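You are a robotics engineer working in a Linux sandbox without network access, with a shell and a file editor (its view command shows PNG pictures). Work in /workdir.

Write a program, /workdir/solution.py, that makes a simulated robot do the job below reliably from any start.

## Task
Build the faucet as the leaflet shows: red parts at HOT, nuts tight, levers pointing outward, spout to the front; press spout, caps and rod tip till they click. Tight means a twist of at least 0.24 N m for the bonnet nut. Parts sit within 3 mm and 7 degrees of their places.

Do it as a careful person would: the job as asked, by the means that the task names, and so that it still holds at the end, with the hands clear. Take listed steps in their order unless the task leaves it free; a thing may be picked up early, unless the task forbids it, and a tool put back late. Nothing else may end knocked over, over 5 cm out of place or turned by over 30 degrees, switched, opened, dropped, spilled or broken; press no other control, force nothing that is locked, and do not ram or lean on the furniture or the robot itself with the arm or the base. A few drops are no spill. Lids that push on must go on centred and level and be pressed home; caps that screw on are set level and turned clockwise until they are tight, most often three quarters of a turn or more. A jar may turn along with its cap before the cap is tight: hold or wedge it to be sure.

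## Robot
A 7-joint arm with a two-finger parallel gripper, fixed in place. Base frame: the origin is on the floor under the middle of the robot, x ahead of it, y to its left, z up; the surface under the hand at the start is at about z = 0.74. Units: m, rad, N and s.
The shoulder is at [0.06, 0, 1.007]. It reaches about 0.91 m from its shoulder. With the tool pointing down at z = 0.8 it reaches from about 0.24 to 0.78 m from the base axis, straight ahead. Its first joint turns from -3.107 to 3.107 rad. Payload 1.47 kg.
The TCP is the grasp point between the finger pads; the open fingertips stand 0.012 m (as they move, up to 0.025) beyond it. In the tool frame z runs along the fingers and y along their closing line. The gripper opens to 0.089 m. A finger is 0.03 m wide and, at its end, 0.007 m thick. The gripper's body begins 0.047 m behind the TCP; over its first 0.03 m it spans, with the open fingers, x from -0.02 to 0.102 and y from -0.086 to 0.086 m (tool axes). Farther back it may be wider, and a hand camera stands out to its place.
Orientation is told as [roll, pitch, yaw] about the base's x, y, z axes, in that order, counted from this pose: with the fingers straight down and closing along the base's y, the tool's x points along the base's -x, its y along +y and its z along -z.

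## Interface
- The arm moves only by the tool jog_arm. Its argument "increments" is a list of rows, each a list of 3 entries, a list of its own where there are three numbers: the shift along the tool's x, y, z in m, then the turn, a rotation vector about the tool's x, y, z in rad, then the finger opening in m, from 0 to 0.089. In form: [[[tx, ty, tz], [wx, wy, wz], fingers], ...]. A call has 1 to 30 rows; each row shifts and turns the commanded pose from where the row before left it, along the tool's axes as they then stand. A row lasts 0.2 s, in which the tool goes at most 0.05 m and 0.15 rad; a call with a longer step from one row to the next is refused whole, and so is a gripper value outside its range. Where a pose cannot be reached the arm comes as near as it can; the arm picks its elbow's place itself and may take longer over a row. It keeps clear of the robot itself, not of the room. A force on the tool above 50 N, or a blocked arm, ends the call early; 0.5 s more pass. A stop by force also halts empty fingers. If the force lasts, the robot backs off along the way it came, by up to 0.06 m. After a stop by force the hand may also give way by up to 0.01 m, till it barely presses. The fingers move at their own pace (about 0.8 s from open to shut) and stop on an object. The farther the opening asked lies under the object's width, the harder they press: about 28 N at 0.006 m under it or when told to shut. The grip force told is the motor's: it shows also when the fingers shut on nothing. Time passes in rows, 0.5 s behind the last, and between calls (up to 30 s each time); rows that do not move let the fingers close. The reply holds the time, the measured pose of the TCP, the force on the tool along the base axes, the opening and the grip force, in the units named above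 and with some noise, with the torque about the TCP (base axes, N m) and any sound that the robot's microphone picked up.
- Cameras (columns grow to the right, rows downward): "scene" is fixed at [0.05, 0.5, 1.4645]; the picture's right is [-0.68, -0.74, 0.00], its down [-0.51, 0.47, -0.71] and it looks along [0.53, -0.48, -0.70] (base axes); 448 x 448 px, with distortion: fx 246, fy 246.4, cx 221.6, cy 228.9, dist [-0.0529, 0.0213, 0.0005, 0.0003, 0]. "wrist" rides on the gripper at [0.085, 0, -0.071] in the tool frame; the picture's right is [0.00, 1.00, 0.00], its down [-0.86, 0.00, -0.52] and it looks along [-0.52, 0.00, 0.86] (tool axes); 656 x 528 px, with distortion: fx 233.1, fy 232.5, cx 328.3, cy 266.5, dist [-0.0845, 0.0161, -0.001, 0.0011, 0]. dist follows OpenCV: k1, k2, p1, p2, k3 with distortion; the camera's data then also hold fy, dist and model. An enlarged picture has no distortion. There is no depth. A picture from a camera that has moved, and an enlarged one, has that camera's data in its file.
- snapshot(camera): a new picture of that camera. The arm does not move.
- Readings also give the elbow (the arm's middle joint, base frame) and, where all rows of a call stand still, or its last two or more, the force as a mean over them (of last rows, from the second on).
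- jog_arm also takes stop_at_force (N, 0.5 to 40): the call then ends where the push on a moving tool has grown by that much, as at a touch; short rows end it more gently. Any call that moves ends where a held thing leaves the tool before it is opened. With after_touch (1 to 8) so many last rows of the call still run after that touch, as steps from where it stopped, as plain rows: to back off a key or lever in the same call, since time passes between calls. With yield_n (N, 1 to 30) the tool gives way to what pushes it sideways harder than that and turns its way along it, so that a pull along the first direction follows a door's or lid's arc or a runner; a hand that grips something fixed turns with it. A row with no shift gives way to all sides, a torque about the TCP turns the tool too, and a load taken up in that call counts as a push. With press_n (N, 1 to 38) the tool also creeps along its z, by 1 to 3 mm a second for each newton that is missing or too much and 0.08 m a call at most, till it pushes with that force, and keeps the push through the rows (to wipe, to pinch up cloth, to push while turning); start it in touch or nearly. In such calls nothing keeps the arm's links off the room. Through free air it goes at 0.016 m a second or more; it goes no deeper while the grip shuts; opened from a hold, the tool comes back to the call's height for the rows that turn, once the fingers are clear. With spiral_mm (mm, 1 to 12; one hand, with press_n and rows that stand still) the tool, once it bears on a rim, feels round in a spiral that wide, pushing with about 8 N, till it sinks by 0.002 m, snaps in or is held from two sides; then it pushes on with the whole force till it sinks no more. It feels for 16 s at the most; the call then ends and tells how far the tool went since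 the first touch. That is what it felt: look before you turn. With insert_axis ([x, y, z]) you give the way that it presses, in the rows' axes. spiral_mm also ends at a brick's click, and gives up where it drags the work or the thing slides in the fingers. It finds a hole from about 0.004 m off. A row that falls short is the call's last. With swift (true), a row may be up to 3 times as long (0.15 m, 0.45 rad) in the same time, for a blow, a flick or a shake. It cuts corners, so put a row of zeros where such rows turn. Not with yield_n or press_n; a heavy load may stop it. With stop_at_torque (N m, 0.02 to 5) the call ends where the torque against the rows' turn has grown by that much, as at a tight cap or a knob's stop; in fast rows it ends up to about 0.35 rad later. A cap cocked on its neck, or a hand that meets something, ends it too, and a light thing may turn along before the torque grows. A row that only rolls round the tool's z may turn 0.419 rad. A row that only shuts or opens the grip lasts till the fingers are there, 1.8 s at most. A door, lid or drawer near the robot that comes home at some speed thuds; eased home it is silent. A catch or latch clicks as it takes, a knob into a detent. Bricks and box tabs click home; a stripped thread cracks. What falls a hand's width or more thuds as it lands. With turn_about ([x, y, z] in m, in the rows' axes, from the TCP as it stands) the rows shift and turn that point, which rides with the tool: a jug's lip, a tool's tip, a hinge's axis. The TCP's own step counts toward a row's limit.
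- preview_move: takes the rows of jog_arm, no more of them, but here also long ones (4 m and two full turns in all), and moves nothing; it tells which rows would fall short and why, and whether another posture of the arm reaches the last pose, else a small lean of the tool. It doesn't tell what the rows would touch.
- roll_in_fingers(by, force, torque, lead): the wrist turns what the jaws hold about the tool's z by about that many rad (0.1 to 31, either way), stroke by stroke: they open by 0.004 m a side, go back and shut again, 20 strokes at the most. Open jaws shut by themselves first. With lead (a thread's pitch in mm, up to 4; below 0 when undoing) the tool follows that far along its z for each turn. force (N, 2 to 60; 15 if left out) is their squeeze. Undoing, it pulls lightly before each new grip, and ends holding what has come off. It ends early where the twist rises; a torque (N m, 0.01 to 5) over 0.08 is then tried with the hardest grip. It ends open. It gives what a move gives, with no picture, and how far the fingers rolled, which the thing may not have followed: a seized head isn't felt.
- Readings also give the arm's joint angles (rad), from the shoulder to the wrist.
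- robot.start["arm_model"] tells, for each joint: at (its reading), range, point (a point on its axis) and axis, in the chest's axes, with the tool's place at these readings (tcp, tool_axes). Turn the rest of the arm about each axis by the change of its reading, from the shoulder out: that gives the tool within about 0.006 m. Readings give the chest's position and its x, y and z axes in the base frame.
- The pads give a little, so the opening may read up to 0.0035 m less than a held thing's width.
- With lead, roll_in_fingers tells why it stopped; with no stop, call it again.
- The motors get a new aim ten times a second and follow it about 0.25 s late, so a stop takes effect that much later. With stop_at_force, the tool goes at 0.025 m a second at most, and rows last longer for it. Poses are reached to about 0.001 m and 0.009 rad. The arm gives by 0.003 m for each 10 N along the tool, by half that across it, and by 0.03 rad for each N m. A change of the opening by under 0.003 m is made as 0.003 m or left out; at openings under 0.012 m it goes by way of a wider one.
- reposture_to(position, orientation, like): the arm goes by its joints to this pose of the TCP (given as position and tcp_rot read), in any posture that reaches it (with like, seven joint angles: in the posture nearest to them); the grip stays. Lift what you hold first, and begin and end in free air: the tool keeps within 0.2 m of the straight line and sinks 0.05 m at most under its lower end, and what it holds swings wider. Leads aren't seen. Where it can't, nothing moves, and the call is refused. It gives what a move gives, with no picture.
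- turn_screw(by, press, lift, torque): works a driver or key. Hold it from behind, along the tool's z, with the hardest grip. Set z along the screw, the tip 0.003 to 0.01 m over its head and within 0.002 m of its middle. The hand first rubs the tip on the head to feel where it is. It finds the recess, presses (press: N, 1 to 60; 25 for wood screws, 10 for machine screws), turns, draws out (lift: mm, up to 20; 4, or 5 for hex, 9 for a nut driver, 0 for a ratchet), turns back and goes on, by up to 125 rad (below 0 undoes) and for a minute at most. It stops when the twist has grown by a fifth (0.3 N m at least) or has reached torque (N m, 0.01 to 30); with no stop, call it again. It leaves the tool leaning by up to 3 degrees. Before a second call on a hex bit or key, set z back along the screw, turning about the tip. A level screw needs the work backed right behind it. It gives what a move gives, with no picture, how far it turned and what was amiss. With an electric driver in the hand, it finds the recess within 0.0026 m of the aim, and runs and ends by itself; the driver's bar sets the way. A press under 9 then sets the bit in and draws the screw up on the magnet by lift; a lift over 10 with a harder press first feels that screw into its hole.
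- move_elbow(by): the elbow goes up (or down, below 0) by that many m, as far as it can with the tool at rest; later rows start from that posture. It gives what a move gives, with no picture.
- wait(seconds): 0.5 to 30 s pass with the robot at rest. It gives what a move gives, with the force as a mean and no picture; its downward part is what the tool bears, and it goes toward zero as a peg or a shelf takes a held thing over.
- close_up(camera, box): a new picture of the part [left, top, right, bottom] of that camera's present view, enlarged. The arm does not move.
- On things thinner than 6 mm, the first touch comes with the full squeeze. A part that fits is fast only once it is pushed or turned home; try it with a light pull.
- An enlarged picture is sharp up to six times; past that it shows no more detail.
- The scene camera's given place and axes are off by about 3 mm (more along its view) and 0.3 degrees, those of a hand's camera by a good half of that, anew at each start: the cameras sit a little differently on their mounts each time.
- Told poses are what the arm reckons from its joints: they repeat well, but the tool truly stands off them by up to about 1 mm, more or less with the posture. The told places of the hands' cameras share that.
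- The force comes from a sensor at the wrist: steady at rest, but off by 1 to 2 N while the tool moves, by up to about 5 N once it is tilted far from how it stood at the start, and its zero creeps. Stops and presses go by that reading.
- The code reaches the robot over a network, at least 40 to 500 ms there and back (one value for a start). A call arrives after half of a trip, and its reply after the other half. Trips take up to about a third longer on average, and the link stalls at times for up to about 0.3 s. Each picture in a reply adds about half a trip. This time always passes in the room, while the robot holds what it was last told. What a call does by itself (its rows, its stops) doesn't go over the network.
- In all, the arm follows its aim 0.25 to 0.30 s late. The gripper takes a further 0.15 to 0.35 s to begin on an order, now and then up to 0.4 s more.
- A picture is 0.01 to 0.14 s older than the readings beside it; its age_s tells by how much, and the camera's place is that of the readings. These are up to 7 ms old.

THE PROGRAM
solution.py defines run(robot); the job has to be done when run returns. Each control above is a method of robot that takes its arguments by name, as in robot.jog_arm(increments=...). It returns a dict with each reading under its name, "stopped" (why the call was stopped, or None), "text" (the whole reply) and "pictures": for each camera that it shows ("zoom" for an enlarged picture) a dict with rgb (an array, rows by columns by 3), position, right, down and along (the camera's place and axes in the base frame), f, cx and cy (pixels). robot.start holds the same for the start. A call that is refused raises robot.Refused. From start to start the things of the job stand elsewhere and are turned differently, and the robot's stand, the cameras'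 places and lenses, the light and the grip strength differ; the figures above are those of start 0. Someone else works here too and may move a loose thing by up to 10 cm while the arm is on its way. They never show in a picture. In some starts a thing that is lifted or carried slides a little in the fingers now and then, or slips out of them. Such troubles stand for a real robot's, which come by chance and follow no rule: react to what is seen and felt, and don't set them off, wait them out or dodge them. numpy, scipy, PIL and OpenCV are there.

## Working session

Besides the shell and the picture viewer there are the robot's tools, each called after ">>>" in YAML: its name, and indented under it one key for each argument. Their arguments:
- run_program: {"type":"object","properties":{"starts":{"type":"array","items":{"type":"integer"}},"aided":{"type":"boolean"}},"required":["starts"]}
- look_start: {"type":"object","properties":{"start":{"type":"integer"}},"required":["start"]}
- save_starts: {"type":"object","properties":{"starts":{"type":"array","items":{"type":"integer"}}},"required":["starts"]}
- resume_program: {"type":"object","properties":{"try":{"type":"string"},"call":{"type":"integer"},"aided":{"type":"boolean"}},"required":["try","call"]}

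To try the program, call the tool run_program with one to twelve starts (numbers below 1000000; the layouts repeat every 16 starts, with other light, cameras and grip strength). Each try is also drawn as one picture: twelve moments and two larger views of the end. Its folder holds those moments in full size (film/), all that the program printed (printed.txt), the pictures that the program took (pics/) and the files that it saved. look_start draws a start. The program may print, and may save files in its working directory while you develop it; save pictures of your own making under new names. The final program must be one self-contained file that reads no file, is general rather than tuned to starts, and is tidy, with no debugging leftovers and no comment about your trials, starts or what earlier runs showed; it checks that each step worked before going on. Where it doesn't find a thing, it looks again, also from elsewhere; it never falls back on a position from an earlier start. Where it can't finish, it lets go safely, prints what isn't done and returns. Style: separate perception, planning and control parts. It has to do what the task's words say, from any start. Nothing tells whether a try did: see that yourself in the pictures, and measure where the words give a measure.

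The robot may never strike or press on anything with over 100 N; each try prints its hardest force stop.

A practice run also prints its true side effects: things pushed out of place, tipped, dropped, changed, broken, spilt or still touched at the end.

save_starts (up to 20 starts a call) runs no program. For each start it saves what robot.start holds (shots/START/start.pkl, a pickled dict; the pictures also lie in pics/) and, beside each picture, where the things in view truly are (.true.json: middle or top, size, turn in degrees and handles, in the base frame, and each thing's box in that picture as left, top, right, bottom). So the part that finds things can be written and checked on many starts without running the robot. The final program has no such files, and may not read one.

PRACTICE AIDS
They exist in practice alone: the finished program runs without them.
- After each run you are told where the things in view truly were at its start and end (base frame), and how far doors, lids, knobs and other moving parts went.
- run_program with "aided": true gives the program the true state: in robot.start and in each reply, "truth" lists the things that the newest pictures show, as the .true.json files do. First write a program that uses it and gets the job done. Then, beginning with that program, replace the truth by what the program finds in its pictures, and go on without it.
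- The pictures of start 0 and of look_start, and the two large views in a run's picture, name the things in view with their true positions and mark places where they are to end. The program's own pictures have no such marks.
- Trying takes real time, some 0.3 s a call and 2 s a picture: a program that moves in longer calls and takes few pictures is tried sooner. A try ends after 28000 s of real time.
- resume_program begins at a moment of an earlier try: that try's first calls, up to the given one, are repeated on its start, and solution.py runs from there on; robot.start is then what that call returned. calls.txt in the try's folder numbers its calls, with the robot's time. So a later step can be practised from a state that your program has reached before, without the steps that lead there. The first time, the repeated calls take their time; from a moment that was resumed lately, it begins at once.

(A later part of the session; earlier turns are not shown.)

>>> run_program:
  starts: [16,20,22,25,27,28,29,30]
  aided: true

```text
start 16: the program ran to its end; ended at 1076 s after 531 calls; force stops 0; side effects: none; picture: runs/031_start16/film.png
truly, at the start (base frame, m): red cartridge middle [0.595, -0.19, 0.785], turned -90.0 degrees; chrome bell cover middle [0.53, -0.315, 0.771], turned -95.0 degrees; faucet lever middle [0.401, -0.224, 0.757], turned 155.0 degrees; blue cartridge middle [0.595, 0.21, 0.785], turned -90.0 degrees; chrome bell cover middle [0.334, 0.345, 0.771], turned 55.0 degrees; faucet lever middle [0.408, 0.234, 0.757], turned 110.0 degrees; black base ring middle [0.317, 0.262, 0.753], turned -45.0 degrees; black base ring middle [0.417, 0.142, 0.754], turned -137.0 degrees; black base ring middle [0.495, -0.2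, 0.754], turned -90.0 degrees; drain lift rod middle [0.5, 0.32, 0.794], turned -90.0 degrees; bonnet nut middle [0.595, -0.265, 0.758], turned -90.0 degrees; red index cap middle [0.466, -0.141, 0.755], turned 157.0 degrees; bonnet nut middle [0.595, 0.285, 0.758], turned -90.0 degrees; blue index cap middle [0.423, 0.393, 0.755], turned -32.0 degrees; faucet spout middle [0.423, -0.33, 0.803], turned -90.0 degrees; brass rod tip middle [0.436, -0.083, 0.757], turned 25.0 degrees
truly, at the end (base frame, m): chrome bell cover middle [0.545, -0.092, 0.801], turned -75.0 degrees; faucet lever middle [0.544, -0.117, 0.833], turned -90.0 degrees; chrome bell cover middle [0.545, 0.111, 0.801], turned 9.0 degrees; faucet lever middle [0.544, 0.137, 0.833], turned 90.0 degrees; black base ring middle [0.545, -0.093, 0.774], turned -70.0 degrees; black base ring middle [0.545, 0.112, 0.774], turned -99.0 degrees; black base ring middle [0.545, 0.01, 0.774], turned -66.0 degrees; drain lift rod middle [0.581, 0.01, 0.814], turned -130.0 degrees; red index cap middle [0.544, 0.111, 0.848], turned -151.0 degrees; blue index cap middle [0.545, -0.092, 0.848], turned -90.0 degrees; faucet spout middle [0.504, 0.01, 0.834], turned -90.0 degrees; brass rod tip middle [0.581, 0.01, 0.862], turned 72.0 degrees; faucet deck middle [0.545, 0.01, 0.777], turned -90.0 degrees; faucet parts board middle [0.485, 0.01, 0.756], turned -90.0 degrees; faucet leaflet middle [0.787, 0.075, 0.873], turned -90.0 degrees
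red cap (left): the fingers missed the red cap
The faucet is built.

start 20: the program ran to its end; ended at 1646 s after 722 calls; force stops 2, the hardest at 63 N; side effects: none; picture: runs/031_start20/film.png
truly, at the start (base frame, m): red cartridge middle [0.555, 0.287, 0.785], turned -45.0 degrees; chrome bell cover middle [0.614, 0.018, 0.762], turned 18.0 degrees; faucet lever middle [0.442, 0.117, 0.757], turned -45.0 degrees; blue cartridge middle [0.272, 0.569, 0.785], turned -45.0 degrees; chrome bell cover middle [0.145, 0.335, 0.771], turned 102.0 degrees; faucet lever middle [0.08, 0.444, 0.757], turned -153.0 degrees; black base ring middle [0.15, 0.523, 0.754], turned 120.0 degrees; black base ring middle [0.385, 0.257, 0.754], turned -41.0 degrees; black base ring middle [0.36, 0.151, 0.754], turned -62.0 degrees; bonnet nut middle [0.608, 0.234, 0.758], turned -45.0 degrees; red index cap middle [0.53, 0.366, 0.755], turned -125.0 degrees; bonnet nut middle [0.219, 0.622, 0.758], turned -45.0 degrees; blue index cap middle [-0.016, 0.524, 0.755], turned 110.0 degrees; faucet spout middle [0.532, 0.066, 0.803], turned -45.0 degrees; brass rod tip middle [0.256, 0.368, 0.757], turned -162.0 degrees
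truly, at the end (base frame, m): chrome bell cover middle [0.451, 0.32, 0.801], turned 51.0 degrees; faucet lever middle [0.468, 0.303, 0.833], turned -45.0 degrees; chrome bell cover middle [0.306, 0.466, 0.801], turned 118.0 degrees; faucet lever middle [0.288, 0.483, 0.833], turned 135.0 degrees; black base ring middle [0.306, 0.465, 0.774], turned 107.0 degrees; black base ring middle [0.378, 0.392, 0.774], turned -25.0 degrees; black base ring middle [0.45, 0.321, 0.774], turned -58.0 degrees; drain lift rod middle [0.404, 0.419, 0.814], turned 170.0 degrees; red index cap middle [0.306, 0.465, 0.848], turned -13.0 degrees; blue index cap middle [0.45, 0.32, 0.848], turned 47.0 degrees; faucet spout middle [0.349, 0.364, 0.834], turned -46.0 degrees; brass rod tip middle [0.404, 0.419, 0.862], turned -146.0 degrees; faucet deck middle [0.378, 0.392, 0.777], turned -45.0 degrees; faucet parts board middle [0.336, 0.35, 0.756], turned -45.0 degrees; faucet leaflet middle [0.521, 0.633, 0.873], turned -51.0 degrees
nut (left): the part left the fingers
nut (left): the part left the fingers
bell (left): the bell has moved
rod (guide): the part left the fingers
spout (stub): the arm fell short (out of reach)
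spout (stub): the arm fell short (out of reach)
The faucet is built.

start 22: the program ran to its end; ended at 1801 s after 671 calls; force stops 0; side effects: none; picture: runs/031_start22/film.png
truly, at the start (base frame, m): red cartridge middle [0.626, 0.287, 0.785], turned -45.0 degrees; chrome bell cover middle [0.752, 0.074, 0.762], turned 150.0 degrees; faucet lever middle [0.513, 0.117, 0.757], turned -45.0 degrees; blue cartridge middle [0.343, 0.569, 0.785], turned -45.0 degrees; chrome bell cover middle [0.193, 0.656, 0.771], turned -4.0 degrees; faucet lever middle [0.157, 0.444, 0.757], turned -154.0 degrees; black base ring middle [0.083, 0.469, 0.754], turned 36.0 degrees; black base ring middle [0.292, 0.394, 0.754], turned 152.0 degrees; black base ring middle [0.464, 0.199, 0.754], turned 59.0 degrees; drain lift rod middle [0.198, 0.58, 0.794], turned -45.0 degrees; bonnet nut middle [0.679, 0.234, 0.758], turned -45.0 degrees; red index cap middle [0.334, 0.246, 0.755], turned 116.0 degrees; bonnet nut middle [0.29, 0.622, 0.758], turned -45.0 degrees; blue index cap middle [0.058, 0.523, 0.755], turned 131.0 degrees; faucet spout middle [0.59, 0.088, 0.765], turned -65.0 degrees; brass rod tip middle [0.415, 0.292, 0.757], turned 75.0 degrees
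truly, at the end (base frame, m): chrome bell cover middle [0.521, 0.32, 0.801], turned -177.0 degrees; faucet lever middle [0.539, 0.303, 0.833], turned -45.0 degrees; chrome bell cover middle [0.377, 0.465, 0.801], turned -31.0 degrees; faucet lever middle [0.358, 0.483, 0.833], turned 135.0 degrees; black base ring middle [0.521, 0.32, 0.774], turned -12.0 degrees; black base ring middle [0.377, 0.465, 0.774], turned 113.0 degrees; black base ring middle [0.449, 0.392, 0.774], turned 74.0 degrees; drain lift rod middle [0.475, 0.419, 0.814], turned -72.0 degrees; red index cap middle [0.377, 0.465, 0.848], turned 124.0 degrees; blue index cap middle [0.521, 0.321, 0.848], turned 75.0 degrees; faucet spout middle [0.547, 0.161, 0.765], turned -164.0 degrees; brass rod tip middle [0.475, 0.419, 0.862], turned 75.0 degrees; faucet parts board middle [0.407, 0.35, 0.756], turned -45.0 degrees; faucet deck middle [0.449, 0.392, 0.777], turned -45.0 degrees
ring (left): the ring has moved
spout (stub): the spout is held badly
spout (stub): the part left the fingers
spout (stub): the spout is held badly
spout (stub): the part left the fingers
spout (stub): the part left the fingers
spout (stub): the spout is held badly
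spout (stub): the part left the fingers
Stopped: spout (stub) failed again and again. Not done: spout (stub).

start 25: the program ran to its end; ended at 770 s after 249 calls; force stops 0; side effects: none; picture: runs/031_start25/film.png
truly, at the start (base frame, m): red cartridge middle [0.626, 0.287, 0.785], turned -45.0 degrees; chrome bell cover middle [0.757, 0.136, 0.77], turned -148.0 degrees; faucet lever middle [0.513, 0.117, 0.757], turned -45.0 degrees; blue cartridge middle [0.343, 0.569, 0.785], turned -45.0 degrees; chrome bell cover middle [0.11, 0.603, 0.771], turned 153.0 degrees; faucet lever middle [0.173, 0.456, 0.757], turned 135.0 degrees; black base ring middle [0.008, 0.498, 0.75], turned 82.0 degrees; black base ring middle [0.231, 0.353, 0.754], turned 161.0 degrees; black base ring middle [0.616, 0.352, 0.754], turned -135.0 degrees; drain lift rod middle [0.198, 0.58, 0.794], turned -45.0 degrees; bonnet nut middle [0.679, 0.234, 0.758], turned -45.0 degrees; red index cap middle [0.466, 0.251, 0.755], turned -92.0 degrees; bonnet nut middle [0.29, 0.622, 0.758], turned -45.0 degrees; blue index cap middle [0.226, 0.679, 0.755], turned 34.0 degrees; faucet spout middle [0.627, 0.08, 0.765], turned 48.0 degrees; brass rod tip middle [0.306, 0.384, 0.757], turned -47.0 degrees
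truly, at the end (base frame, m): red cartridge middle [0.626, 0.287, 0.785], turned -45.0 degrees; chrome bell cover middle [0.757, 0.136, 0.77], turned -148.0 degrees; faucet lever middle [0.513, 0.117, 0.757], turned -45.0 degrees; blue cartridge middle [0.343, 0.569, 0.785], turned -45.0 degrees; chrome bell cover middle [0.11, 0.603, 0.771], turned 153.0 degrees; faucet lever middle [0.173, 0.456, 0.757], turned 135.0 degrees; black base ring middle [0.008, 0.498, 0.75], turned 82.0 degrees; black base ring middle [0.377, 0.465, 0.774], turned 143.0 degrees; black base ring middle [0.63, 0.373, 0.752], turned -134.0 degrees; drain lift rod middle [0.198, 0.58, 0.794], turned -45.0 degrees; bonnet nut middle [0.679, 0.234, 0.758], turned -45.0 degrees; red index cap middle [0.466, 0.251, 0.755], turned -92.0 degrees; bonnet nut middle [0.29, 0.622, 0.758], turned -45.0 degrees; blue index cap middle [0.226, 0.679, 0.755], turned 34.0 degrees; faucet spout middle [0.627, 0.08, 0.765], turned 51.0 degrees; brass rod tip middle [0.306, 0.384, 0.757], turned -47.0 degrees
ring (stub): the hand cannot get at the ring
ring (stub): the hand cannot get at the ring
ring (stub): the hand cannot get at the ring
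ring (stub): the hand cannot get at the ring
ring (stub): the hand cannot get at the ring
ring (stub): the hand cannot get at the ring
ring (stub): the hand cannot get at the ring
Stopped: ring (stub) failed again and again. Not done: ring (stub), ring (right), red cartridge (left), blue cartridge (right), nut (left), nut (right), bell (left), bell (right), lever (left), lever (right), red cap (left), blue cap (right), rod (guide), tip (guide), spout (stub).

start 27: the program ran to its end; ended at 1006 s after 520 calls; force stops 0; side effects: none; picture: runs/031_start27/film.png
truly, at the start (base frame, m): red cartridge middle [0.696, 0.287, 0.785], turned -45.0 degrees; chrome bell cover middle [0.808, 0.074, 0.762], turned 33.0 degrees; faucet lever middle [0.583, 0.117, 0.757], turned -45.0 degrees; blue cartridge middle [0.413, 0.569, 0.785], turned -45.0 degrees; chrome bell cover middle [0.276, 0.653, 0.771], turned -64.0 degrees; faucet lever middle [0.244, 0.456, 0.757], turned 135.0 degrees; black base ring middle [0.353, 0.263, 0.754], turned -46.0 degrees; black base ring middle [0.289, 0.36, 0.754], turned 77.0 degrees; black base ring middle [0.633, 0.209, 0.754], turned -45.0 degrees; drain lift rod middle [0.268, 0.58, 0.794], turned -45.0 degrees; bonnet nut middle [0.756, 0.246, 0.758], turned 109.0 degrees; red index cap middle [0.562, 0.223, 0.755], turned -94.0 degrees; bonnet nut middle [0.36, 0.622, 0.758], turned -45.0 degrees; blue index cap middle [0.393, 0.648, 0.755], turned -147.0 degrees; faucet spout middle [0.673, 0.066, 0.803], turned -45.0 degrees; brass rod tip middle [0.51, 0.253, 0.757], turned 92.0 degrees
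truly, at the end (base frame, m): chrome bell cover middle [0.591, 0.32, 0.801], turned 63.0 degrees; faucet lever middle [0.609, 0.302, 0.833], turned -45.0 degrees; chrome bell cover middle [0.447, 0.464, 0.801], turned -83.0 degrees; faucet lever middle [0.43, 0.483, 0.833], turned 135.0 degrees; black base ring middle [0.592, 0.32, 0.774], turned -53.0 degrees; black base ring middle [0.447, 0.465, 0.774], turned 72.0 degrees; black base ring middle [0.519, 0.393, 0.774], turned -16.0 degrees; drain lift rod middle [0.545, 0.419, 0.814], turned -73.0 degrees; red index cap middle [0.447, 0.464, 0.848], turned -63.0 degrees; blue index cap middle [0.591, 0.32, 0.848], turned 153.0 degrees; faucet spout middle [0.49, 0.364, 0.834], turned -45.0 degrees; brass rod tip middle [0.545, 0.419, 0.862], turned 74.0 degrees; faucet deck middle [0.519, 0.392, 0.777], turned -45.0 degrees; faucet parts board middle [0.477, 0.35, 0.756], turned -45.0 degrees; faucet leaflet middle [0.656, 0.633, 0.873], turned -46.0 degrees
The faucet is built.

start 28: the program ran to its end; ended at 1783 s after 675 calls; force stops 0; side effects: none; picture: runs/031_start28/film.png
truly, at the start (base frame, m): red cartridge middle [0.626, 0.357, 0.785], turned -45.0 degrees; chrome bell cover middle [0.799, 0.211, 0.762], turned 99.0 degrees; faucet lever middle [0.528, 0.199, 0.757], turned 117.0 degrees; blue cartridge middle [0.343, 0.64, 0.785], turned -45.0 degrees; chrome bell cover middle [0.013, 0.601, 0.768], turned -123.0 degrees; faucet lever middle [0.173, 0.527, 0.757], turned 135.0 degrees; black base ring middle [0.114, 0.489, 0.754], turned -35.0 degrees; black base ring middle [0.419, 0.226, 0.754], turned 95.0 degrees; black base ring middle [0.562, 0.28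, 0.754], turned -45.0 degrees; drain lift rod middle [0.198, 0.651, 0.794], turned -45.0 degrees; bonnet nut middle [0.684, 0.294, 0.758], turned 58.0 degrees; red index cap middle [0.469, 0.32, 0.755], turned -146.0 degrees; bonnet nut middle [0.29, 0.693, 0.758], turned -45.0 degrees; blue index cap middle [0.111, 0.665, 0.755], turned -48.0 degrees; faucet spout middle [0.608, 0.115, 0.765], turned 50.0 degrees; brass rod tip middle [0.317, 0.34, 0.757], turned 174.0 degrees
truly, at the end (base frame, m): chrome bell cover middle [0.378, 0.536, 0.801], turned 142.0 degrees; faucet lever middle [0.539, 0.372, 0.833], turned -45.0 degrees; chrome bell cover middle [0.521, 0.39, 0.801], turned -177.0 degrees; faucet lever middle [0.36, 0.554, 0.833], turned 134.0 degrees; black base ring middle [0.377, 0.535, 0.774], turned -67.0 degrees; black base ring middle [0.521, 0.391, 0.774], turned 109.0 degrees; black base ring middle [0.449, 0.463, 0.774], turned -19.0 degrees; drain lift rod middle [0.475, 0.489, 0.814], turned -79.0 degrees; red index cap middle [0.377, 0.536, 0.848], turned -173.0 degrees; blue index cap middle [0.521, 0.39, 0.848], turned -94.0 degrees; faucet spout middle [0.609, 0.115, 0.765], turned 49.0 degrees; brass rod tip middle [0.475, 0.489, 0.862], turned 161.0 degrees
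spout (stub): something is in the way at the spout
spout (stub): something is in the way at the spout
spout (stub): something is in the way at the spout
spout (stub): something is in the way at the spout
spout (stub): something is in the way at the spout
spout (stub): something is in the way at the spout
spout (stub): something is in the way at the spout
Stopped: spout (stub) failed again and again. Not done: spout (stub).

start 29: the program ran to its end; ended at 1017 s after 500 calls; force stops 0; side effects: none; picture: runs/031_start29/film.png
truly, at the start (base frame, m): red cartridge middle [0.595, -0.19, 0.785], turned -90.0 degrees; chrome bell cover middle [0.606, -0.377, 0.771], turned -1.0 degrees; faucet lever middle [0.378, -0.234, 0.757], turned -171.0 degrees; blue cartridge middle [0.595, 0.21, 0.785], turned -90.0 degrees; chrome bell cover middle [0.326, 0.245, 0.771], turned 70.0 degrees; faucet lever middle [0.395, 0.25, 0.757], turned 90.0 degrees; black base ring middle [0.305, 0.337, 0.751], turned -22.0 degrees; black base ring middle [0.364, 0.105, 0.754], turned -70.0 degrees; black base ring middle [0.385, -0.167, 0.754], turned -88.0 degrees; drain lift rod middle [0.5, 0.32, 0.794], turned -90.0 degrees; bonnet nut middle [0.595, -0.265, 0.758], turned -90.0 degrees; red index cap middle [0.623, -0.116, 0.755], turned -180.0 degrees; bonnet nut middle [0.579, 0.278, 0.758], turned -157.0 degrees; blue index cap middle [0.588, 0.399, 0.755], turned -6.0 degrees; faucet spout middle [0.423, -0.33, 0.803], turned -90.0 degrees; brass rod tip middle [0.432, 0.002, 0.757], turned 54.0 degrees
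truly, at the end (base frame, m): chrome bell cover middle [0.545, -0.093, 0.801], turned 22.0 degrees; faucet lever middle [0.545, -0.118, 0.833], turned -90.0 degrees; chrome bell cover middle [0.546, 0.112, 0.801], turned 37.0 degrees; faucet lever middle [0.545, 0.137, 0.833], turned 90.0 degrees; black base ring middle [0.545, -0.092, 0.774], turned -53.0 degrees; black base ring middle [0.545, 0.111, 0.774], turned -78.0 degrees; black base ring middle [0.545, 0.01, 0.774], turned -86.0 degrees; drain lift rod middle [0.582, 0.01, 0.814], turned -130.0 degrees; red index cap middle [0.545, 0.112, 0.848], turned -107.0 degrees; blue index cap middle [0.545, -0.093, 0.848], turned -55.0 degrees; faucet spout middle [0.504, 0.009, 0.834], turned -90.0 degrees; brass rod tip middle [0.582, 0.01, 0.862], turned 56.0 degrees; faucet deck middle [0.545, 0.01, 0.777], turned -90.0 degrees; faucet parts board middle [0.485, 0.01, 0.756], turned -90.0 degrees; faucet leaflet middle [0.815, -0.004, 0.873], turned -75.0 degrees
ring (stub): the ring has moved
The faucet is built.

start 30: the program ran to its end; ended at 1054 s after 516 calls; force stops 0; side effects: none; picture: runs/031_start30/film.png
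truly, at the start (base frame, m): red cartridge middle [0.545, -0.29, 0.785], turned -90.0 degrees; chrome bell cover middle [0.49, -0.421, 0.771], turned 100.0 degrees; faucet lever middle [0.345, -0.33, 0.757], turned -90.0 degrees; blue cartridge middle [0.545, 0.11, 0.785], turned -90.0 degrees; chrome bell cover middle [0.281, 0.224, 0.771], turned -69.0 degrees; faucet lever middle [0.357, 0.149, 0.757], turned -6.0 degrees; black base ring middle [0.456, 0.284, 0.754], turned 105.0 degrees; black base ring middle [0.314, 0.006, 0.754], turned -29.0 degrees; black base ring middle [0.416, -0.295, 0.754], turned -152.0 degrees; drain lift rod middle [0.45, 0.22, 0.794], turned -90.0 degrees; bonnet nut middle [0.545, -0.365, 0.758], turned -90.0 degrees; red index cap middle [0.406, -0.233, 0.755], turned 172.0 degrees; bonnet nut middle [0.545, 0.185, 0.758], turned -90.0 degrees; blue index cap middle [0.376, 0.299, 0.755], turned 162.0 degrees; faucet spout middle [0.373, -0.43, 0.803], turned -90.0 degrees; brass rod tip middle [0.385, -0.166, 0.757], turned -5.0 degrees
truly, at the end (base frame, m): chrome bell cover middle [0.496, -0.192, 0.801], turned 123.0 degrees; faucet lever middle [0.496, -0.218, 0.833], turned -90.0 degrees; chrome bell cover middle [0.495, 0.012, 0.801], turned -116.0 degrees; faucet lever middle [0.496, 0.037, 0.833], turned 90.0 degrees; black base ring middle [0.495, -0.193, 0.774], turned 53.0 degrees; black base ring middle [0.495, 0.012, 0.774], turned -31.0 degrees; black base ring middle [0.495, -0.09, 0.774], turned -118.0 degrees; drain lift rod middle [0.532, -0.09, 0.814], turned -128.0 degrees; red index cap middle [0.496, 0.012, 0.848], turned -151.0 degrees; blue index cap middle [0.496, -0.192, 0.848], turned 97.0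 degrees; faucet spout middle [0.455, -0.09, 0.834], turned -90.0 degrees; brass rod tip middle [0.532, -0.09, 0.862], turned 32.0 degrees; faucet deck middle [0.495, -0.09, 0.777], turned -90.0 degrees; faucet parts board middle [0.435, -0.09, 0.756], turned -90.0 degrees; faucet leaflet middle [0.727, -0.059, 0.873], turned -94.0 degrees
The faucet is built.
```

```bash
cd /workdir; python3 dev/brief.py 031 16 20 22 27 29 30
```

```text
== 031_start16 [531|1076] END real 1988s cpu 214s 350MB
   lever (left)   [301|711] check lever s=0.74 d(tool)=[-0.2 -1.1 -0.2] r=[ 0.6 -3.2 0.2] err [0.4 0. 0.5] tilt 4 yaw 90.0
   lever (right)  [326|748] check lever s=0.82 d(tool)=[ 0.1 -0.5 2.6] r=[-0.3 4.2 0.1] err [ 0.4 -0.7 0. ] tilt 4 yaw -90.0
   red cap (left) [338|769] TROUBLE the fingers missed the red cap at [ 0.464 -0.146 0.776] in ['_fit2', 'run', 'place', 'take_for', 'take']
   touches 4 red cap (left)
== 031_start20 [722|1646] END real 3005s cpu 656s 382MB
   nut (left)     [167|306] heard thud F [0.1, -0.2, -0.3]
   nut (left)     [167|306] stopped: stopped in row 8: the held thing left the tool; the commanded pose is now the measured one
   nut (left)     [167|308] TROUBLE the part left the fingers at [0.246 0.552 0.892] in ['move', 'follow', 'command', '_note2', 'note']
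   nut (left)     [173|318] on_post nut s=0.35 off [ 2.9 -1. -8. ] tilt 5 err [ 75.8 -121.6 33.1] tilt 0 yaw -82.0
   nut (left)     [208|417] stopped: stopped in row 6: the held thing left the tool; the commanded pose is now the measured one
   nut (left)     [208|419] TROUBLE the part left the fingers at [0.244 0.558 0.892] in ['move', 'follow', 'command', '_note2', 'note']
   nut (left)     [214|428] on_post nut s=0.34 off [ 3.1 -1.3 -6.5] tilt 8 err [ 68.8 -134. 34.6] tilt 0 yaw -76.0
   bell (left)    [312|821] take bell s=0.08 d(tool)=[ 0.7 1.2 -0. ] err [-43.1 18.5 -0.4] tilt 0 yaw 102.0
   bell (left)    [312|821] TROUBLE the bell has moved at [0.145 0.335 0.833] in ['_fit2', 'run', 'place', 'take_for', 'take']
   lever (left)   [401|1006] check lever s=0.82 d(tool)=[-0.4 -0.8 3.7] r=[ 0.2 3.8 -0.1] err [-1. 1.3 -0.2] tilt 4 yaw 135.0
   lever (right)  [427|1044] check lever s=0.76 d(tool)=[ 0.5 0.1 -0.4] r=[-0.8 -3.2 -0.4] err [0.7 0.1 0.2] tilt 4 yaw -45.0
   rod (guide)    [515|1178] stopped: stopped in row 5: the held thing left the tool; the commanded pose is now the measured one
   rod (guide)    [515|1180] TROUBLE the part left the fingers at [0.131 0.579 0.959] in ['move', 'follow', 'command', '_note2', 'note']
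   rod (guide)    [521|1191] on_post rod s=0.37 off [-15.7 0.6 -0.6] tilt 18 err [ 322. -193.8 58.3] tilt 90 yaw -130.0
   rod (guide)    [545|1264] plan cost 5.78 grip-lean 68 lean 24 roll 0.88 at [-54.4 0. 50.1] open 22 (0.1s)
   rod (guide)    [547|1273] take rod s=0.48 d(tool)=[ 0.6 -0.2 -0.3] err [-1.9 -0.1 -0.9] tilt 90 yaw -130.0
   rod (guide)    [555|1287] in_hand rod s=0.78 d(tool)=[-3. 0.1 1.3] r=[-0.1 0.7 -0.4] err [-0. 1.3 -2.1] tilt 1 yaw 171.0
   rod (guide)    [558|1289] insert guide s=0.30 d(tool)=[-0.7 -2.3 -1.5] 
   spout (stub)   [622|1392] stopped: stopped in row 22: the force on the tool passed its limit at 63 N (the readings are from after the stop); the commanded pose is no
   spout (stub)   [622|1397] TROUBLE the arm fell short (stopped in row 22: the force on the tool passed its limit at 63 N (the readings are from after the stop); the c
   spout (stub)   [626|1404] TROUBLE the arm fell short (out of reach) at [0.358 0.377 0.905] in ['place', 'insert', 'carry', 'go', 'move']
   spout (stub)   [629|1411] TROUBLE the arm fell short (out of reach) at [0.534 0.09 0.874] in ['put_down', 'insert', 'carry', 'go', 'move']
   spout (stub)   [634|1420] TROUBLE the arm fell short (out of reach) at [0.533 0.09 0.873] in ['put_down', 'insert', 'carry', 'go', 'move']
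   spout (stub)   [635|1420] stopped: stopped in row 12: the force on the tool passed its limit at 50 N (the readings are from after the stop); the commanded pose is no
   spout (stub)   [635|1423] TROUBLE the arm fell short (stopped in row 12: the force on the tool passed its limit at 50 N (the readings are from after the stop); the c
   spout (stub)   [639|1431] TROUBLE the arm fell short (out of reach) at [0.469 0.156 0.849] in ['recover', 'free_hand', 'give_up', 'go', 'move']
   spout (stub)   [641|1432] stopped: stopped in row 6: the held thing left the tool; the commanded pose is now the measured one
   spout (stub)   [641|1434] TROUBLE the part left the fingers at [0.498 0.119 0.933] in ['move', 'follow', 'command', '_note2', 'note']
   spout (stub)   [645|1442] on_post spout s=0.36 off [-3. -9.2 5.3] tilt 12 err [ 81. 204.5 66.7] tilt 96 yaw 175.0
   spout (stub)   [665|1515] no plan (4.5s)
   spout (stub)   [669|1524] plan cost 4.02 grip-lean 68 lean 29 roll -0.54 at [-37. 0. 31.1] open 43 (0.2s)
   spout (stub)   [680|1573] insert mesh s=0.00 d(tool)=[0. 0. 0.] 
== 031_start22 [671|1801] END real 2998s cpu 581s 346MB
   ring (left)    [58|149] take ring s=0.05 d(tool)=[ 2. 2.2 -0. ] err [ 51.5 -60.2 -0. ] tilt 0 yaw 148.0
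   ring (left)    [58|149] TROUBLE the ring has moved at [0.291 0.394 0.796] in ['_fit2', 'run', 'place', 'take_for', 'take']
   lever (left)   [329|895] check lever s=0.86 d(tool)=[-0.5 0.5 3.3] r=[ 0.7 3.7 -0.4] err [ 0.1 0.6 -0.2] tilt 4 yaw 136.0
   lever (right)  [354|941] check lever s=0.77 d(tool)=[0. 0.1 0.5] r=[ 0.7 -3.1 0. ] err [ 0.2 -0.7 0.2] tilt 4 yaw -45.0
   spout (stub)   [511|1212] no plan (6.8s)
   spout (stub)   [515|1226] plan cost 4.52 grip-lean 68 lean 29 roll 2.14 at [-37. 0. 31.1] open 43 (0.7s)
   spout (stub)   [524|1281] in_hand spout s=0.38 d(tool)=[-13.8 -0.4 7. ] r=[ -0.1 -91.3 0.3] err [-30.6 -3.9 16. ] tilt 82 yaw 38.0
   spout (stub)   [524|1281] TROUBLE the spout is held badly at [0.584 0.083 0.85 ] in ['place', 'take_for', 'put_down', 'insert', 'carry']
   spout (stub)   [526|1286] TROUBLE the arm fell short (out of reach) at [0.417 0.122 0.902] in ['give_up', 'put_down', 'carry', 'go', 'move']
   spout (stub)   [529|1292] TROUBLE the robot refused a move (it found no way there; nothing moved) at [0.505 0.152 1.101] in ['carry', 'go', 'f', 'unwind', 'command']
   spout (stub)   [530|1292] heard thud F [0.0, 0.5, -0.1]
   spout (stub)   [530|1292] stopped: stopped in row 13: the held thing left the tool; the commanded pose is now the measured one
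   spout (stub)   [530|1297] TROUBLE the part left the fingers at [0.528 0.15 0.837] in ['move', 'follow', 'command', '_note2', 'note']
   spout (stub)   [536|1307] on_post spout s=0.40 off [-0. -4.4 0.5] tilt 8 err [-51.1 322.4 69.2] tilt 98 yaw -148.0
   spout (stub)   [559|1392] no plan (1.4s)
   spout (stub)   [563|1401] plan cost 4.03 grip-lean 68 lean 30 roll -0.22 at [-37. 0. 31.1] open 43 (0.0s)
   spout (stub)   [572|1452] in_hand spout s=0.44 d(tool)=[-14.4 -0.1 10.6] r=[ -0.3 -86.3 -0.4] err [-24.7 -3.6 2.5] tilt 73 yaw 18.0
   spout (stub)   [572|1452] TROUBLE the spout is held badly at [0.585 0.082 0.85 ] in ['place', 'take_for', 'put_down', 'insert', 'carry']
   spout (stub)   [575|1461] in_hand spout s=0.43 d(tool)=[-2.2 -0.1 -0.1] r=[ 0.3 -3.6 -0.2] err [-24. -10.5 4.7] tilt 83 yaw 40.0
   spout (stub)   [577|1465] TROUBLE the arm fell short (out of reach) at [0.503 0.175 0.798] in ['put_down', 'f', 'set_down', 'settle', 'move']
   spout (stub)   [578|1465] stopped: stopped in row 4: the held thing left the tool; the commanded pose is now the measured one
   spout (stub)   [578|1466] TROUBLE the part left the fingers at [0.5 0.176 0.862] in ['move', 'follow', 'command', '_note2', 'note']
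   spout (stub)   [582|1476] TROUBLE the arm fell short (out of reach) at [0.418 0.402 0.983] in ['recover', 'close_views', 'approach', 'go', 'move']
   spout (stub)   [589|1491] on_post spout s=0.41 off [ 2.7 4.7 -1.6] tilt 8 err [-131.5 254.3 63.3] tilt 96 yaw -162.0
   spout (stub)   [609|1569] no plan (0.8s)
   spout (stub)   [613|1578] plan cost 5.32 grip-lean 68 lean 29 roll 0.14 at [-29. 0. 31.1] open 43 (0.4s)
   spout (stub)   [622|1625] heard thud F [0.0, -0.1, 0.7]
   spout (stub)   [622|1625] stopped: stopped in row 5: the held thing left the tool; the commanded pose is now the measured one
   spout (stub)   [622|1627] TROUBLE the part left the fingers at [0.517 0.186 0.905] in ['move', 'follow', 'command', '_note2', 'note']
   spout (stub)   [628|1639] on_post spout s=0.41 off [ 2.5 4.6 -1.5] tilt 8 err [-34.9 287.3 63.3] tilt 96 yaw 175.0
   spout (stub)   [648|1717] no plan (2.2s)
   spout (stub)   [652|1728] plan cost 4.00 grip-lean 68 lean 29 roll -0.27 at [-37. 0. 31.1] open 43 (0.1s)
   spout (stub)   [660|1779] in_hand spout s=0.44 d(tool)=[-15.2 -0. 10.7] r=[ 0.2 -86.2 0.2] err [-25. -5. 2.5] tilt 72 yaw 26.0
   spout (stub)   [660|1779] TROUBLE the spout is held badly at [0.585 0.082 0.85 ] in ['place', 'take_for', 'put_down', 'insert', 'carry']
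   spout (stub)   [663|1787] in_hand spout s=0.38 d(tool)=[-1.6 0. -1.5] r=[-0.4 -5.9 -0.8] err [-24. -11.2 6. ] tilt 82 yaw 49.0
   spout (stub)   [665|1790] in_hand spout s=0.44 d(tool)=[ 0.7 -0.2 0.6] r=[ 0.2 1.6 -0.6] err [-23.8 -11. 4.2] tilt 76 yaw 46.0
   spout (stub)   [667|1794] TROUBLE the arm fell short (out of reach) at [0.5 0.176 0.798] in ['put_down', 'f', 'set_down', 'settle', 'move']
   spout (stub)   [668|1794] stopped: stopped in row 4: the held thing left the tool; the commanded pose is now the measured one
   spout (stub)   [668|1796] TROUBLE the part left the fingers at [0.501 0.176 0.861] in ['move', 'follow', 'command', '_note2', 'note']
   spout (stub)   [670|1799] TROUBLE spout (stub) failed again and again at [0.466 0.156 0.881] in ['<module>', 'run', 'run', '_fit2', 'run']
== 031_start27 [520|1006] END real 1923s cpu 144s 316MB
   lever (right)  [334|744] in_hand lever s=0.56 d(tool)=[ 0.9 -0.1 1. ] r=[ 0.3 -3.7 0.3] err [1.8 0.9 1.1] tilt 5 yaw -49.0
   lever (right)  [343|755] check lever s=0.74 d(tool)=[0.2 0.1 0.5] r=[ 0.5 -3.3 -0. ] err [0.7 0.6 0.2] tilt 4 yaw -45.0
== 031_start29 [500|1017] END real 1966s cpu 241s 341MB
   ring (stub)    [79|158] take ring s=0.14 d(tool)=[ 2.3 0.4 -0. ] err [-15.7 -4.6 0.4] tilt 0 yaw -88.0
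   ring (stub)    [79|158] TROUBLE the ring has moved at [ 0.385 -0.167 0.797] in ['_fit2', 'run', 'place', 'take_for', 'take']
   lever (left)   [318|748] check lever s=0.71 d(tool)=[ 0.4 -0. -0.4] r=[ 0.4 -3.2 0.3] err [0.4 0.7 0.5] tilt 4 yaw 90.0
   lever (right)  [344|786] check lever s=0.83 d(tool)=[-0.4 -0.1 2.9] r=[-0.6 3.9 0.5] err [ 0.5 -0.1 0.5] tilt 4 yaw -90.0
== 031_start30 [516|1054] END real 1928s cpu 151s 319MB
                  [50|126] locate bell s=0.21 at [269.2 53.8 761. ] moved [-7. 3.9 1.4] tilt 57.4 yaw 1 err [ -30.8 -170.2 2.1] tilt 0 yaw -69.0
                  [54|132] locate bell s=0.18 at [263.6 15. 758.9] moved [-11.1 -0.7 1.3] tilt 51.4 yaw 1 err [ -35. -209.3 1.9] tilt 0 yaw -69.0
   lever (right)  [345|797] check lever s=0.69 d(tool)=[ 0.5 -1.3 0.5] r=[ 1. -3.2 0.1] err [0.4 0.1 0.2] tilt 4 yaw -90.0
   red cap (left) [358|819] insert cartridge s=0.49 d(tool)=[ 0. -0.3 0. ] 
```

```bash
cd /workdir && sed -n '/STEP spout/,$p' runs/031_start20/log.txt | cut -c1-260 | head -40; echo; sed -n '/STEP spout/,$p' runs/031_start28/log.txt | cut -c1-220 | head -30; echo;  sed -n '/STEP ring (stub/,$p' runs/031_start25/log.txt | cut -c1-220 | head -30; echo; sed -n '/STEP red cap/,/STEP blue/p' runs/031_start16/log.txt | cut -c1-220 | head -30
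```

```text
[611|1365] STEP spout (stub) real 2590s
[615|1373]   locate spout s=0.69 at [563.2  97.  751.1] moved [0.2 0.1 0. ] tilt 4.8 yaw -135 err [ 3.1  2.4 -1.6] tilt 5 yaw -45.0
[615|1373]   plan cost 0.11 grip-lean 0 lean 5 roll 0.60 at [ 0.   0.  59.7] open 43 (6.5s)
[617|1382]   take spout s=0.73 d(tool)=[ 0.1 -0.4  0. ] err [ 2.9  2.8 -1.6] tilt 5 yaw -45.0
[620|1390]     grip 29.0 of 28.8 F [0.3 0.2 0.3] 27.7N
[622|1392]     stopped: stopped in row 22: the force on the tool passed its limit at 63 N (the readings are from after the stop); the commanded pose is now the measured one
[622|1397] TROUBLE the arm fell short (stopped in row 22: the force on the tool passed its limit at 63 N (the readings are from after the stop); the commanded pose is now the measured one) at [0.364 0.382 0.94 ] in ['place', 'insert', 'carry', 'go', 'move']
[625|1401]     unwound [ 0.74 -0.02  0.16  1.69  0.01  1.48 -0.  ]
[626|1404] TROUBLE the arm fell short (out of reach) at [0.358 0.377 0.905] in ['place', 'insert', 'carry', 'go', 'move']
[629|1411] TROUBLE the arm fell short (out of reach) at [0.534 0.09  0.874] in ['put_down', 'insert', 'carry', 'go', 'move']
[632|1416]     unwound [ 0.32 -0.02 -0.13  1.69 -0.    1.48 -0.  ]
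[634|1420] TROUBLE the arm fell short (out of reach) at [0.533 0.09  0.873] in ['put_down', 'insert', 'carry', 'go', 'move']
[635|1420]     stopped: stopped in row 12: the force on the tool passed its limit at 50 N (the readings are from after the stop); the commanded pose is now the measured one
[635|1423] TROUBLE the arm fell short (stopped in row 12: the force on the tool passed its limit at 50 N (the readings are from after the stop); the commanded pose is now the measured one) at [0.462 0.154 0.854] in ['recover', 'free_hand', 'give_up', 'go', 'mo
[638|1428]     unwound [ 0.36 -0.02  0.    1.69 -0.    1.48  0.  ]
[639|1431] TROUBLE the arm fell short (out of reach) at [0.469 0.156 0.849] in ['recover', 'free_hand', 'give_up', 'go', 'move']
[641|1432]     stopped: stopped in row 6: the held thing left the tool; the commanded pose is now the measured one
[641|1434] TROUBLE the part left the fingers at [0.498 0.119 0.933] in ['move', 'follow', 'command', '_note2', 'note']
[645|1442]   on_post spout s=0.36 off [-3.  -9.2  5.3] tilt 12 err [ 81.  204.5  66.7] tilt 96 yaw 175.0
[657|1470] spot [('spout', 0.76, [-202, -119])] missing []
[661|1508]   locate spout s=0.71 at [262.3 195.5 771.2] moved [-1.1 -0.9 -1.5] tilt 95.9 yaw -81 err [-2.1  3.6  0.1] tilt 96 yaw 175.0
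[665|1515]   locate spout s=0.72 at [262.3 195.6 771.6] moved [-0.1  0.   0.2] tilt 96.1 yaw -81 err [-2.2  3.6  0.3] tilt 96 yaw 175.0
[665|1515]   no plan (4.5s)
[669|1524]   locate peg s=0.78 at [562.6  96.4 749.4] moved [-0.6 -0.6 -0. ] tilt 0.1 yaw 4 
[669|1524]   plan cost 4.02 grip-lean 68 lean 29 roll -0.54 at [-37.    0.   31.1] open 43 (0.2s)
[671|1558]   take spout s=0.69 d(tool)=[ 0.5 -0.1 -0.3] err [-1.6  3.8  0.3] tilt 96 yaw 175.0
[676|1566]     grip 30.0 of 28.8 F [-0.4  0.2  0.1] 27.6N
[679|1573]   in_hand spout s=0.73 d(tool)=[-0.6  0.1 -0.3] r=[-0.5 -0.3  0.7] err [-0.9  4.6 -1.5] tilt 1 yaw 14.0
[680|1573]   insert mesh s=0.00 d(tool)=[0. 0. 0.] 
[683|1579]     touch [-0.4  0.1  1.8] F [-0.3  0.1  2.3]
[690|1594]     unwound [ 0.24 -0.02 -0.06  1.68  0.    1.48 -0.  ]
[692|1597]   locate spout s=0.66 at [562.6  96.6 750.1] moved [ 1.1 -1.8 -0.8] tilt 2.3 yaw -75 err [ 0.   3.8 -1.9] tilt 2 yaw 15.0
[692|1597]   plan cost 0.20 grip-lean 0 lean 2 roll 1.65 at [ 0.   0.  59.7] open 43 (0.0s)
[694|1603]   take spout s=0.55 d(tool)=[0.4 0.2 0. ] err [ 0.1  4.2 -1.9] tilt 2 yaw 15.0
[697|1612]     grip 29.0 of 28.8 F [-0.3  0.1  0.4] 28.0N
[700|1618]   in_hand spout s=0.79 d(tool)=[-0.3 -0.3  0.3] r=[0.1 0.5 0.3] err [ 2.4  3.  -0.7] tilt 1 yaw -45.0
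[701|1618]   insert stub s=0.75 d(tool)=[-0.1 -0.4 -0. ] 
[706|1626]     touch [-0.1 -0.5  2. ] F [ 0.1  0.4 -0.1]
[716|1636]     heard snap F [1.5, -0.4, 35.7]
[717|1639]     pressed 42 rest F [1.5 1.3 3.2] z 0.8288

[467|973] STEP spout (stub) real 1829s
[471|981]   locate spout s=0.72 at [668.2 145.7 771.7] moved [1.4 0.5 0.2] tilt 96.2 yaw 155 err [3.9 0.2 0.2] tilt 96 yaw 50.0
[471|981]   no plan (7.8s)
[475|995]   locate peg s=0.77 at [632.7 166.7 749.2] moved [-0.  -0.7  0.3] tilt 0.1 yaw -17 
[475|995]   plan cost 3.50 grip-lean 33 lean 63 roll 0.97 at [19.1  0.  54.1] open 43 (0.0s)
[477|1028]   take spout s=0.66 d(tool)=[ 0.2 -0.5  0.4] err [3.7 0.9 0.2] tilt 96 yaw 50.0
[481|1033]     touch [-16.4 -34.3  19.6] F [0.4 0.4 0.3]
[481|1033] TROUBLE something is in the way at the spout at [0.626 0.061 0.799] in ['_fit2', 'run', 'place', 'take_for', 'take']
[495|1050] spot [('spout', 0.44, [-132, -361])] missing []
[499|1088]   locate spout s=0.72 at [668.5 145.9 771.6] moved [ 1.6  0.9 -0.1] tilt 96.2 yaw 155 err [4.2 0.4 0.1] tilt 96 yaw 50.0
[503|1123]   locate spout s=0.72 at [668.5 145.8 771.2] moved [ 0.  -0.2 -0.4] tilt 96.2 yaw 155 err [ 4.2  0.3 -0.2] tilt 96 yaw 50.0
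[503|1123]   no plan (4.0s)
[507|1134]   locate peg s=0.74 at [632.7 166.7 748.9] moved [-0.1  0.1 -0.3] tilt 0.3 yaw -10 
[507|1134]   plan cost 3.49 grip-lean 33 lean 63 roll 0.97 at [19.1  0.  54.1] open 43 (0.0s)
[509|1166]   take spout s=0.63 d(tool)=[ 0.4 -0.4  0.8] err [ 4.3  1.2 -0.2] tilt 96 yaw 50.0
[513|1172]     touch [-17.  -34.4  20.2] F [-0.3  0.2  0.8]
[513|1172] TROUBLE something is in the way at the spout at [0.626 0.061 0.799] in ['_fit2', 'run', 'place', 'take_for', 'take']
[527|1188] spot [('spout', 0.43, [-126, -362])] missing []
[531|1227]   locate spout s=0.72 at [669.1 146.2 771.8] moved [-3.3 -2.8 -3.6] tilt 96.3 yaw 155 err [3.7 0.8 0.3] tilt 96 yaw 52.0
[535|1262]   locate spout s=0.73 at [669.  146.4 771.8] moved [-0.   0.1 -0.1] tilt 96.3 yaw 155 err [3.7 0.9 0.2] tilt 96 yaw 52.0
[535|1262]   no plan (3.5s)
[539|1272]   locate peg s=0.76 at [632.7 166.8 748.8] moved [ 0.1  0.1 -0.1] tilt 0.2 yaw -9 
[539|1272]   plan cost 3.50 grip-lean 33 lean 63 roll 0.97 at [19.1  0.  54.1] open 43 (0.0s)
[541|1304]   take spout s=0.65 d(tool)=[ 0.2 -0.5  0.3] err [3.5 1.4 0.2] tilt 96 yaw 52.0
[543|1308]     touch [-17.1 -35.5  20.2] F [-0.4  0.4  0.5]
[543|1308] TROUBLE something is in the way at the spout at [0.626 0.06  0.799] in ['_fit2', 'run', 'place', 'take_for', 'take']
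[556|1325]     unwound [ 0.56 -0.02  0.33  1.68  0.    1.48 -0.01]
[560|1330] spot [('spout', 0.45, [-131, -361])] missing []
[564|1368]   locate spout s=0.73 at [669.  147.1 771.5] moved [0.9 0.7 0. ] tilt 96.2 yaw 155 err [3.7 0.6 0.1] tilt 96 yaw 50.0
[568|1375]   locate spout s=0.71 at [669.1 147.1 772.1] moved [0.1 0.  0.4] tilt 96.2 yaw 155 err [3.8 0.7 0.5] tilt 96 yaw 50.0

[70|164] STEP ring (stub) real 514s
[74|173]   locate ring s=0.67 at [616.2 353.3 748.6] moved [-0.   0.  -1.7] tilt 0.1 yaw 1 err [ 0.2  1.3 -0.4] tilt 0 yaw -135.0
[74|173]   no plan (14.4s)
[74|173]   no plan (9.9s)
[74|173]   no plan (0.0s)
[74|173]   no plan (0.0s)
[79|200]     SHOVED
[83|206]   locate ring s=0.78 at [628.6 373.1 746.7] moved [ 1.5 -0.3 -2.2] tilt 15.2 yaw -1 err [-0.5  1.  -0.5] tilt 16 yaw -134.0
[83|206]   no plan (11.3s)
[83|206]   no plan (6.8s)
[83|206]   no plan (0.0s)
[83|206]   no plan (0.0s)
[83|206] TROUBLE the hand cannot get at the ring at [0.613 0.386 0.862] in ['run', 'place', 'take_for', 'f', 'shove']
[97|238] spot [('nut', 1.18, [50, -275]), ('nut', 1.12, [49, 275]), ('red cartridge', 0.72, [50, -200]), ('blue cartridge', 0.73, [49, 200]), ('red cap', 1.11, [-88, -112]), ('blue cap', 1.08, [44, 360]), ('ring', 0.99, 
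[101|279]   locate spout s=0.67 at [626.4  13.  770.5] moved [-0.5 -0.2 -0.5] tilt 96.2 yaw 143 err [ 1.4 -2.9  0.1] tilt 96 yaw 51.0
[105|287]   locate bell s=0.75 at [750.2 143.7 748.2] moved [ 1.3 -3.5 -6.5] tilt 23.7 yaw -1 err [-0.3  1.3 -1.2] tilt 24 yaw -148.0
[109|295]   locate ring s=0.73 at [628.4 373.  746.7] moved [ 0.5 -0.3 -0.5] tilt 15.7 yaw -3 err [-0.7  0.9 -0.5] tilt 16 yaw -134.0
[109|295]   no plan (6.9s)
[109|295]   no plan (4.3s)
[109|295]   no plan (0.0s)
[109|295]   no plan (0.0s)
[109|295] TROUBLE the hand cannot get at the ring at [0.614 0.386 0.861] in ['run', 'place', 'take_for', 'f', 'shove']
[123|328] spot [('nut', 1.17, [50, -275]), ('nut', 1.12, [49, 275]), ('red cartridge', 0.74, [51, -200]), ('blue cartridge', 0.73, [50, 200]), ('red cap', 1.13, [-88, -112]), ('blue cap', 1.07, [44, 360]), ('ring', 0.99,
[127|367]   locate spout s=0.62 at [626.1  12.4 770.3] moved [-0.5 -0.8 -0.5] tilt 96.1 yaw 143 err [ 1.1 -3.5 -0.3] tilt 96 yaw 51.0
[131|376]   locate ring s=0.84 at [628.1 373.2 746.6] moved [ 0.1  0.2 -0.6] tilt 15.5 yaw -3 err [-1.   1.1 -0.6] tilt 16 yaw -134.0
[131|376]   no plan (7.2s)
[131|376]   no plan (3.9s)
[131|376]   no plan (0.0s)
[131|376]   no plan (0.0s)
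[131|376] TROUBLE the hand cannot get at the ring at [0.634 0.353 0.86 ] in ['run', 'place', 'take_for', 'f', 'shove']

[326|748] STEP red cap (left) real 1413s
[330|755]   locate red cap s=0.78 at [ 465.9 -141.2  749.2] moved [-0.7 -0.5 -0.2] tilt 0.4 yaw -5 err [-0.  -0.2  0.7] tilt 0 yaw 157.0
[330|755]   plan cost 0.52 grip-lean 0 lean 0 roll 1.49 at [ 6. -0. 27.] open 32 (1.8s)
[332|762]   take cap s=0.85 d(tool)=[ 0.1  0.1 -0. ] err [ 0.1 -0.2  0.7] tilt 0 yaw 157.0
[338|769]     grip 0.0 of 18.0 F [ 0.3 -0.3  0.4] 20.4N
[338|769] TROUBLE the fingers missed the red cap at [ 0.464 -0.146  0.776] in ['_fit2', 'run', 'place', 'take_for', 'take']
[352|787] spot [('red cap', 1.12, [-155, -141]), ('blue cap', 1.01, [-123, 383]), ('tip', 1.05, [-108, -93]), ('rod', 0.8, [-45, 310]), ('spout', 0.57, [-115, -340])] missing []
[356|826]   locate spout s=0.66 at [ 465.9 -329.8  750.3] moved [-4.5 -0.3 -2.2] tilt 4.4 yaw -179 err [ 3.8 -0.5 -2.3] tilt 5 yaw -90.0
[360|833]   locate red cap s=0.89 at [ 388.9 -131.4  749. ] moved [-0.9 -0.6  0.5] tilt 0.5 yaw 3 err [-0.1 -0.4  0.5] tilt 0 yaw -179.0
[360|833]   plan cost 0.14 grip-lean 0 lean 1 roll 0.08 at [ 0.  0. 27.] open 32 (0.0s)
[362|836]   take cap s=0.86 d(tool)=[-0.3  0.   0. ] err [-0.4 -0.3  0.5] tilt 0 yaw -179.0
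[368|843]     grip 18.0 of 18.0 F [ 0.2  0.1 -0.1] 28.1N
[371|849]   in_hand cap s=0.60 d(tool)=[-0.5  0.1  0.1] r=[-0.1  0.3  0. ] err [-0.4  0.  -0.1] tilt 0 yaw -152.0
[372|849]   insert cartridge s=0.59 d(tool)=[-0.9 -0.2  0. ] 
[375|853]     touch [-0.3 -0.1  3.8] F [-0.7  0.   0.3]
[378|856]     touch [ 0.4 -0.   4.7] F [-0.1  0.   0.4]
[384|862]     touch [ 0.2 -0.2  3.5] F [0.3 0.6 0.9]
[390|868]     pressed 12 rest F [0.8 1.  1. ] z 0.8694
[397|878]     touch [-0.  -0.3  3.3] F [-0.4  0.1  0.6]
[402|882]     heard snap F [0.2, -0.3, 19.5]
[403|885]     pressed 42 rest F [-0.   0.1  1.1] z 0.8787
[406|887]   check cap s=0.82 d(tool)=[-1.3 -0.3  1.7] r=[ 0.1 -0.3  0.6] err [0.1 0.7 0.2] tilt 0 yaw -151.0
[406|887] STEP blue cap (right) real 1684s
```

```bash
cd /workdir && sed -n '/STEP spout/,$p' runs/031_start22/log.txt | cut -c1-220 | head -20; sed -n '505,532p' runs/031_start22/calls.txt | cut -c1-260; ls runs/031_start22 | sed -n '150,200p' | tr '\n' ' '
```

```text
[507|1202] STEP spout (stub) real 2099s
[511|1212]   locate spout s=0.75 at [592.6  20.5 772. ] moved [ 0.  -0.6  0.3] tilt 96.2 yaw 40 err [-1.1 -3.6  0.3] tilt 96 yaw -65.0
[511|1212]   no plan (6.8s)
[515|1226]   locate peg s=0.74 at [632.7  95.6 749.5] moved [-0.1  0.1  0.5] tilt 0.1 yaw 11 
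[515|1226]   plan cost 4.52 grip-lean 68 lean 29 roll 2.14 at [-37.    0.   31.1] open 43 (0.7s)
[517|1263]   take spout s=0.78 d(tool)=[-0.5  1.   0.2] err [ 0.  -3.4  0.3] tilt 96 yaw -65.0
[521|1272]     grip 30.4 of 28.8 F [-0.2 -0.3  0.1] 27.8N
[524|1281]   in_hand spout s=0.38 d(tool)=[-13.8  -0.4   7. ] r=[ -0.1 -91.3   0.3] err [-30.6  -3.9  16. ] tilt 82 yaw 38.0
[524|1281] TROUBLE the spout is held badly at [0.584 0.083 0.85 ] in ['place', 'take_for', 'put_down', 'insert', 'carry']
[526|1286] TROUBLE the arm fell short (out of reach) at [0.417 0.122 0.902] in ['give_up', 'put_down', 'carry', 'go', 'move']
[529|1292] TROUBLE the robot refused a move (it found no way there; nothing moved) at [0.505 0.152 1.101] in ['carry', 'go', 'f', 'unwind', 'command']
[530|1292]     heard thud F [0.0, 0.5, -0.1]
[530|1292]     stopped: stopped in row 13: the held thing left the tool; the commanded pose is now the measured one
[530|1297] TROUBLE the part left the fingers at [0.528 0.15  0.837] in ['move', 'follow', 'command', '_note2', 'note']
[536|1307]   on_post spout s=0.40 off [-0.  -4.4  0.5] tilt 8 err [-51.1 322.4  69.2] tilt 98 yaw -148.0
[539|1325]     unwound [ 0.61 -0.02  0.24  1.68  0.    1.48  0.  ]
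[551|1344] spot [('spout', 0.61, [-165, -236])] missing []
[555|1384]   locate spout s=0.69 at [443.8 140.2 772.4] moved [0.8 0.2 1. ] tilt 97.7 yaw -87 err [-3.   3.3  0.5] tilt 98 yaw -148.0
[559|1392]   locate spout s=0.66 at [444.1 140.2 772.3] moved [ 0.3 -0.   0. ] tilt 97.2 yaw -86 err [-2.7  3.2  0.5] tilt 98 yaw -148.0
[559|1392]   no plan (1.4s)
505 1199.8 s jog_arm
506 1202.0 s jog_arm
507 1202.6 s close_up
508 1207.3 s jog_arm
509 1207.7 s close_up
510 1212.0 s jog_arm
511 1212.3 s close_up
512 1221.5 s jog_arm
513 1222.0 s close_up
514 1226.1 s jog_arm
515 1226.6 s close_up
516 1262.8 s jog_arm
517 1263.4 s close_up
518 1265.1 s jog_arm
519 1266.2 s jog_arm
520 1270.5 s jog_arm
521 1272.5 s jog_arm
522 1274.3 s jog_arm
523 1280.8 s jog_arm
524 1281.2 s close_up
525 1283.7 s jog_arm
526 1286.5 s jog_arm
527 1289.0 s jog_arm
528 1292.5 s jog_arm
529 1296.6 s jog_arm
530 1298.2 s jog_arm
531 1300.0 s jog_arm
532 1302.7 s jog_arm
```

```bash
cd /workdir && ls runs/031_start22 | grep -i spout | tr '\n' ' '; ls runs/031_start22/film; python3 - <<'E'
import cv2,glob,numpy as np
fs=sorted(glob.glob('/workdir/runs/031_start22/o*_take_spout.jpg'))[:2]+sorted(glob.glob('/workdir/runs/031_start22/o*_in_hand_spout.jpg'))[:3]+sorted(glob.glob('/workdir/runs/031_start20/o*_in_hand_spout.jpg'))[:1]
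ims=[cv2.imread(f) for f in fs]
cv2.imwrite('/tmp/a.png',np.vstack([np.hstack(ims[:3]),np.hstack(ims[3:6])]))
E
```

```text
o002_locate_spout.jpg o008_locate_spout.jpg o085_locate_spout.jpg o087_take_spout.jpg o088_in_hand_spout.jpg o091_locate_spout.jpg o092_locate_spout.jpg o094_take_spout.jpg o095_in_hand_spout.jpg o096_in_hand_spout.jpg o099_locate_spout.jpg o100_locate_spout.jpg o102_take_spout.jpg o105_locate_spout.jpg o106_locate_spout.jpg o108_take_spout.jpg o109_in_hand_spout.jpg o110_in_hand_spout.jpg o111_in_hand_spout.jpg 00_0s.png
01_31s.png
02_78s.png
03_165s.png
04_265s.png
05_373s.png
06_609s.png
07_858s.png
08_1117s.png
09_1331s.png
10_1556s.png
11_1801s.png
```

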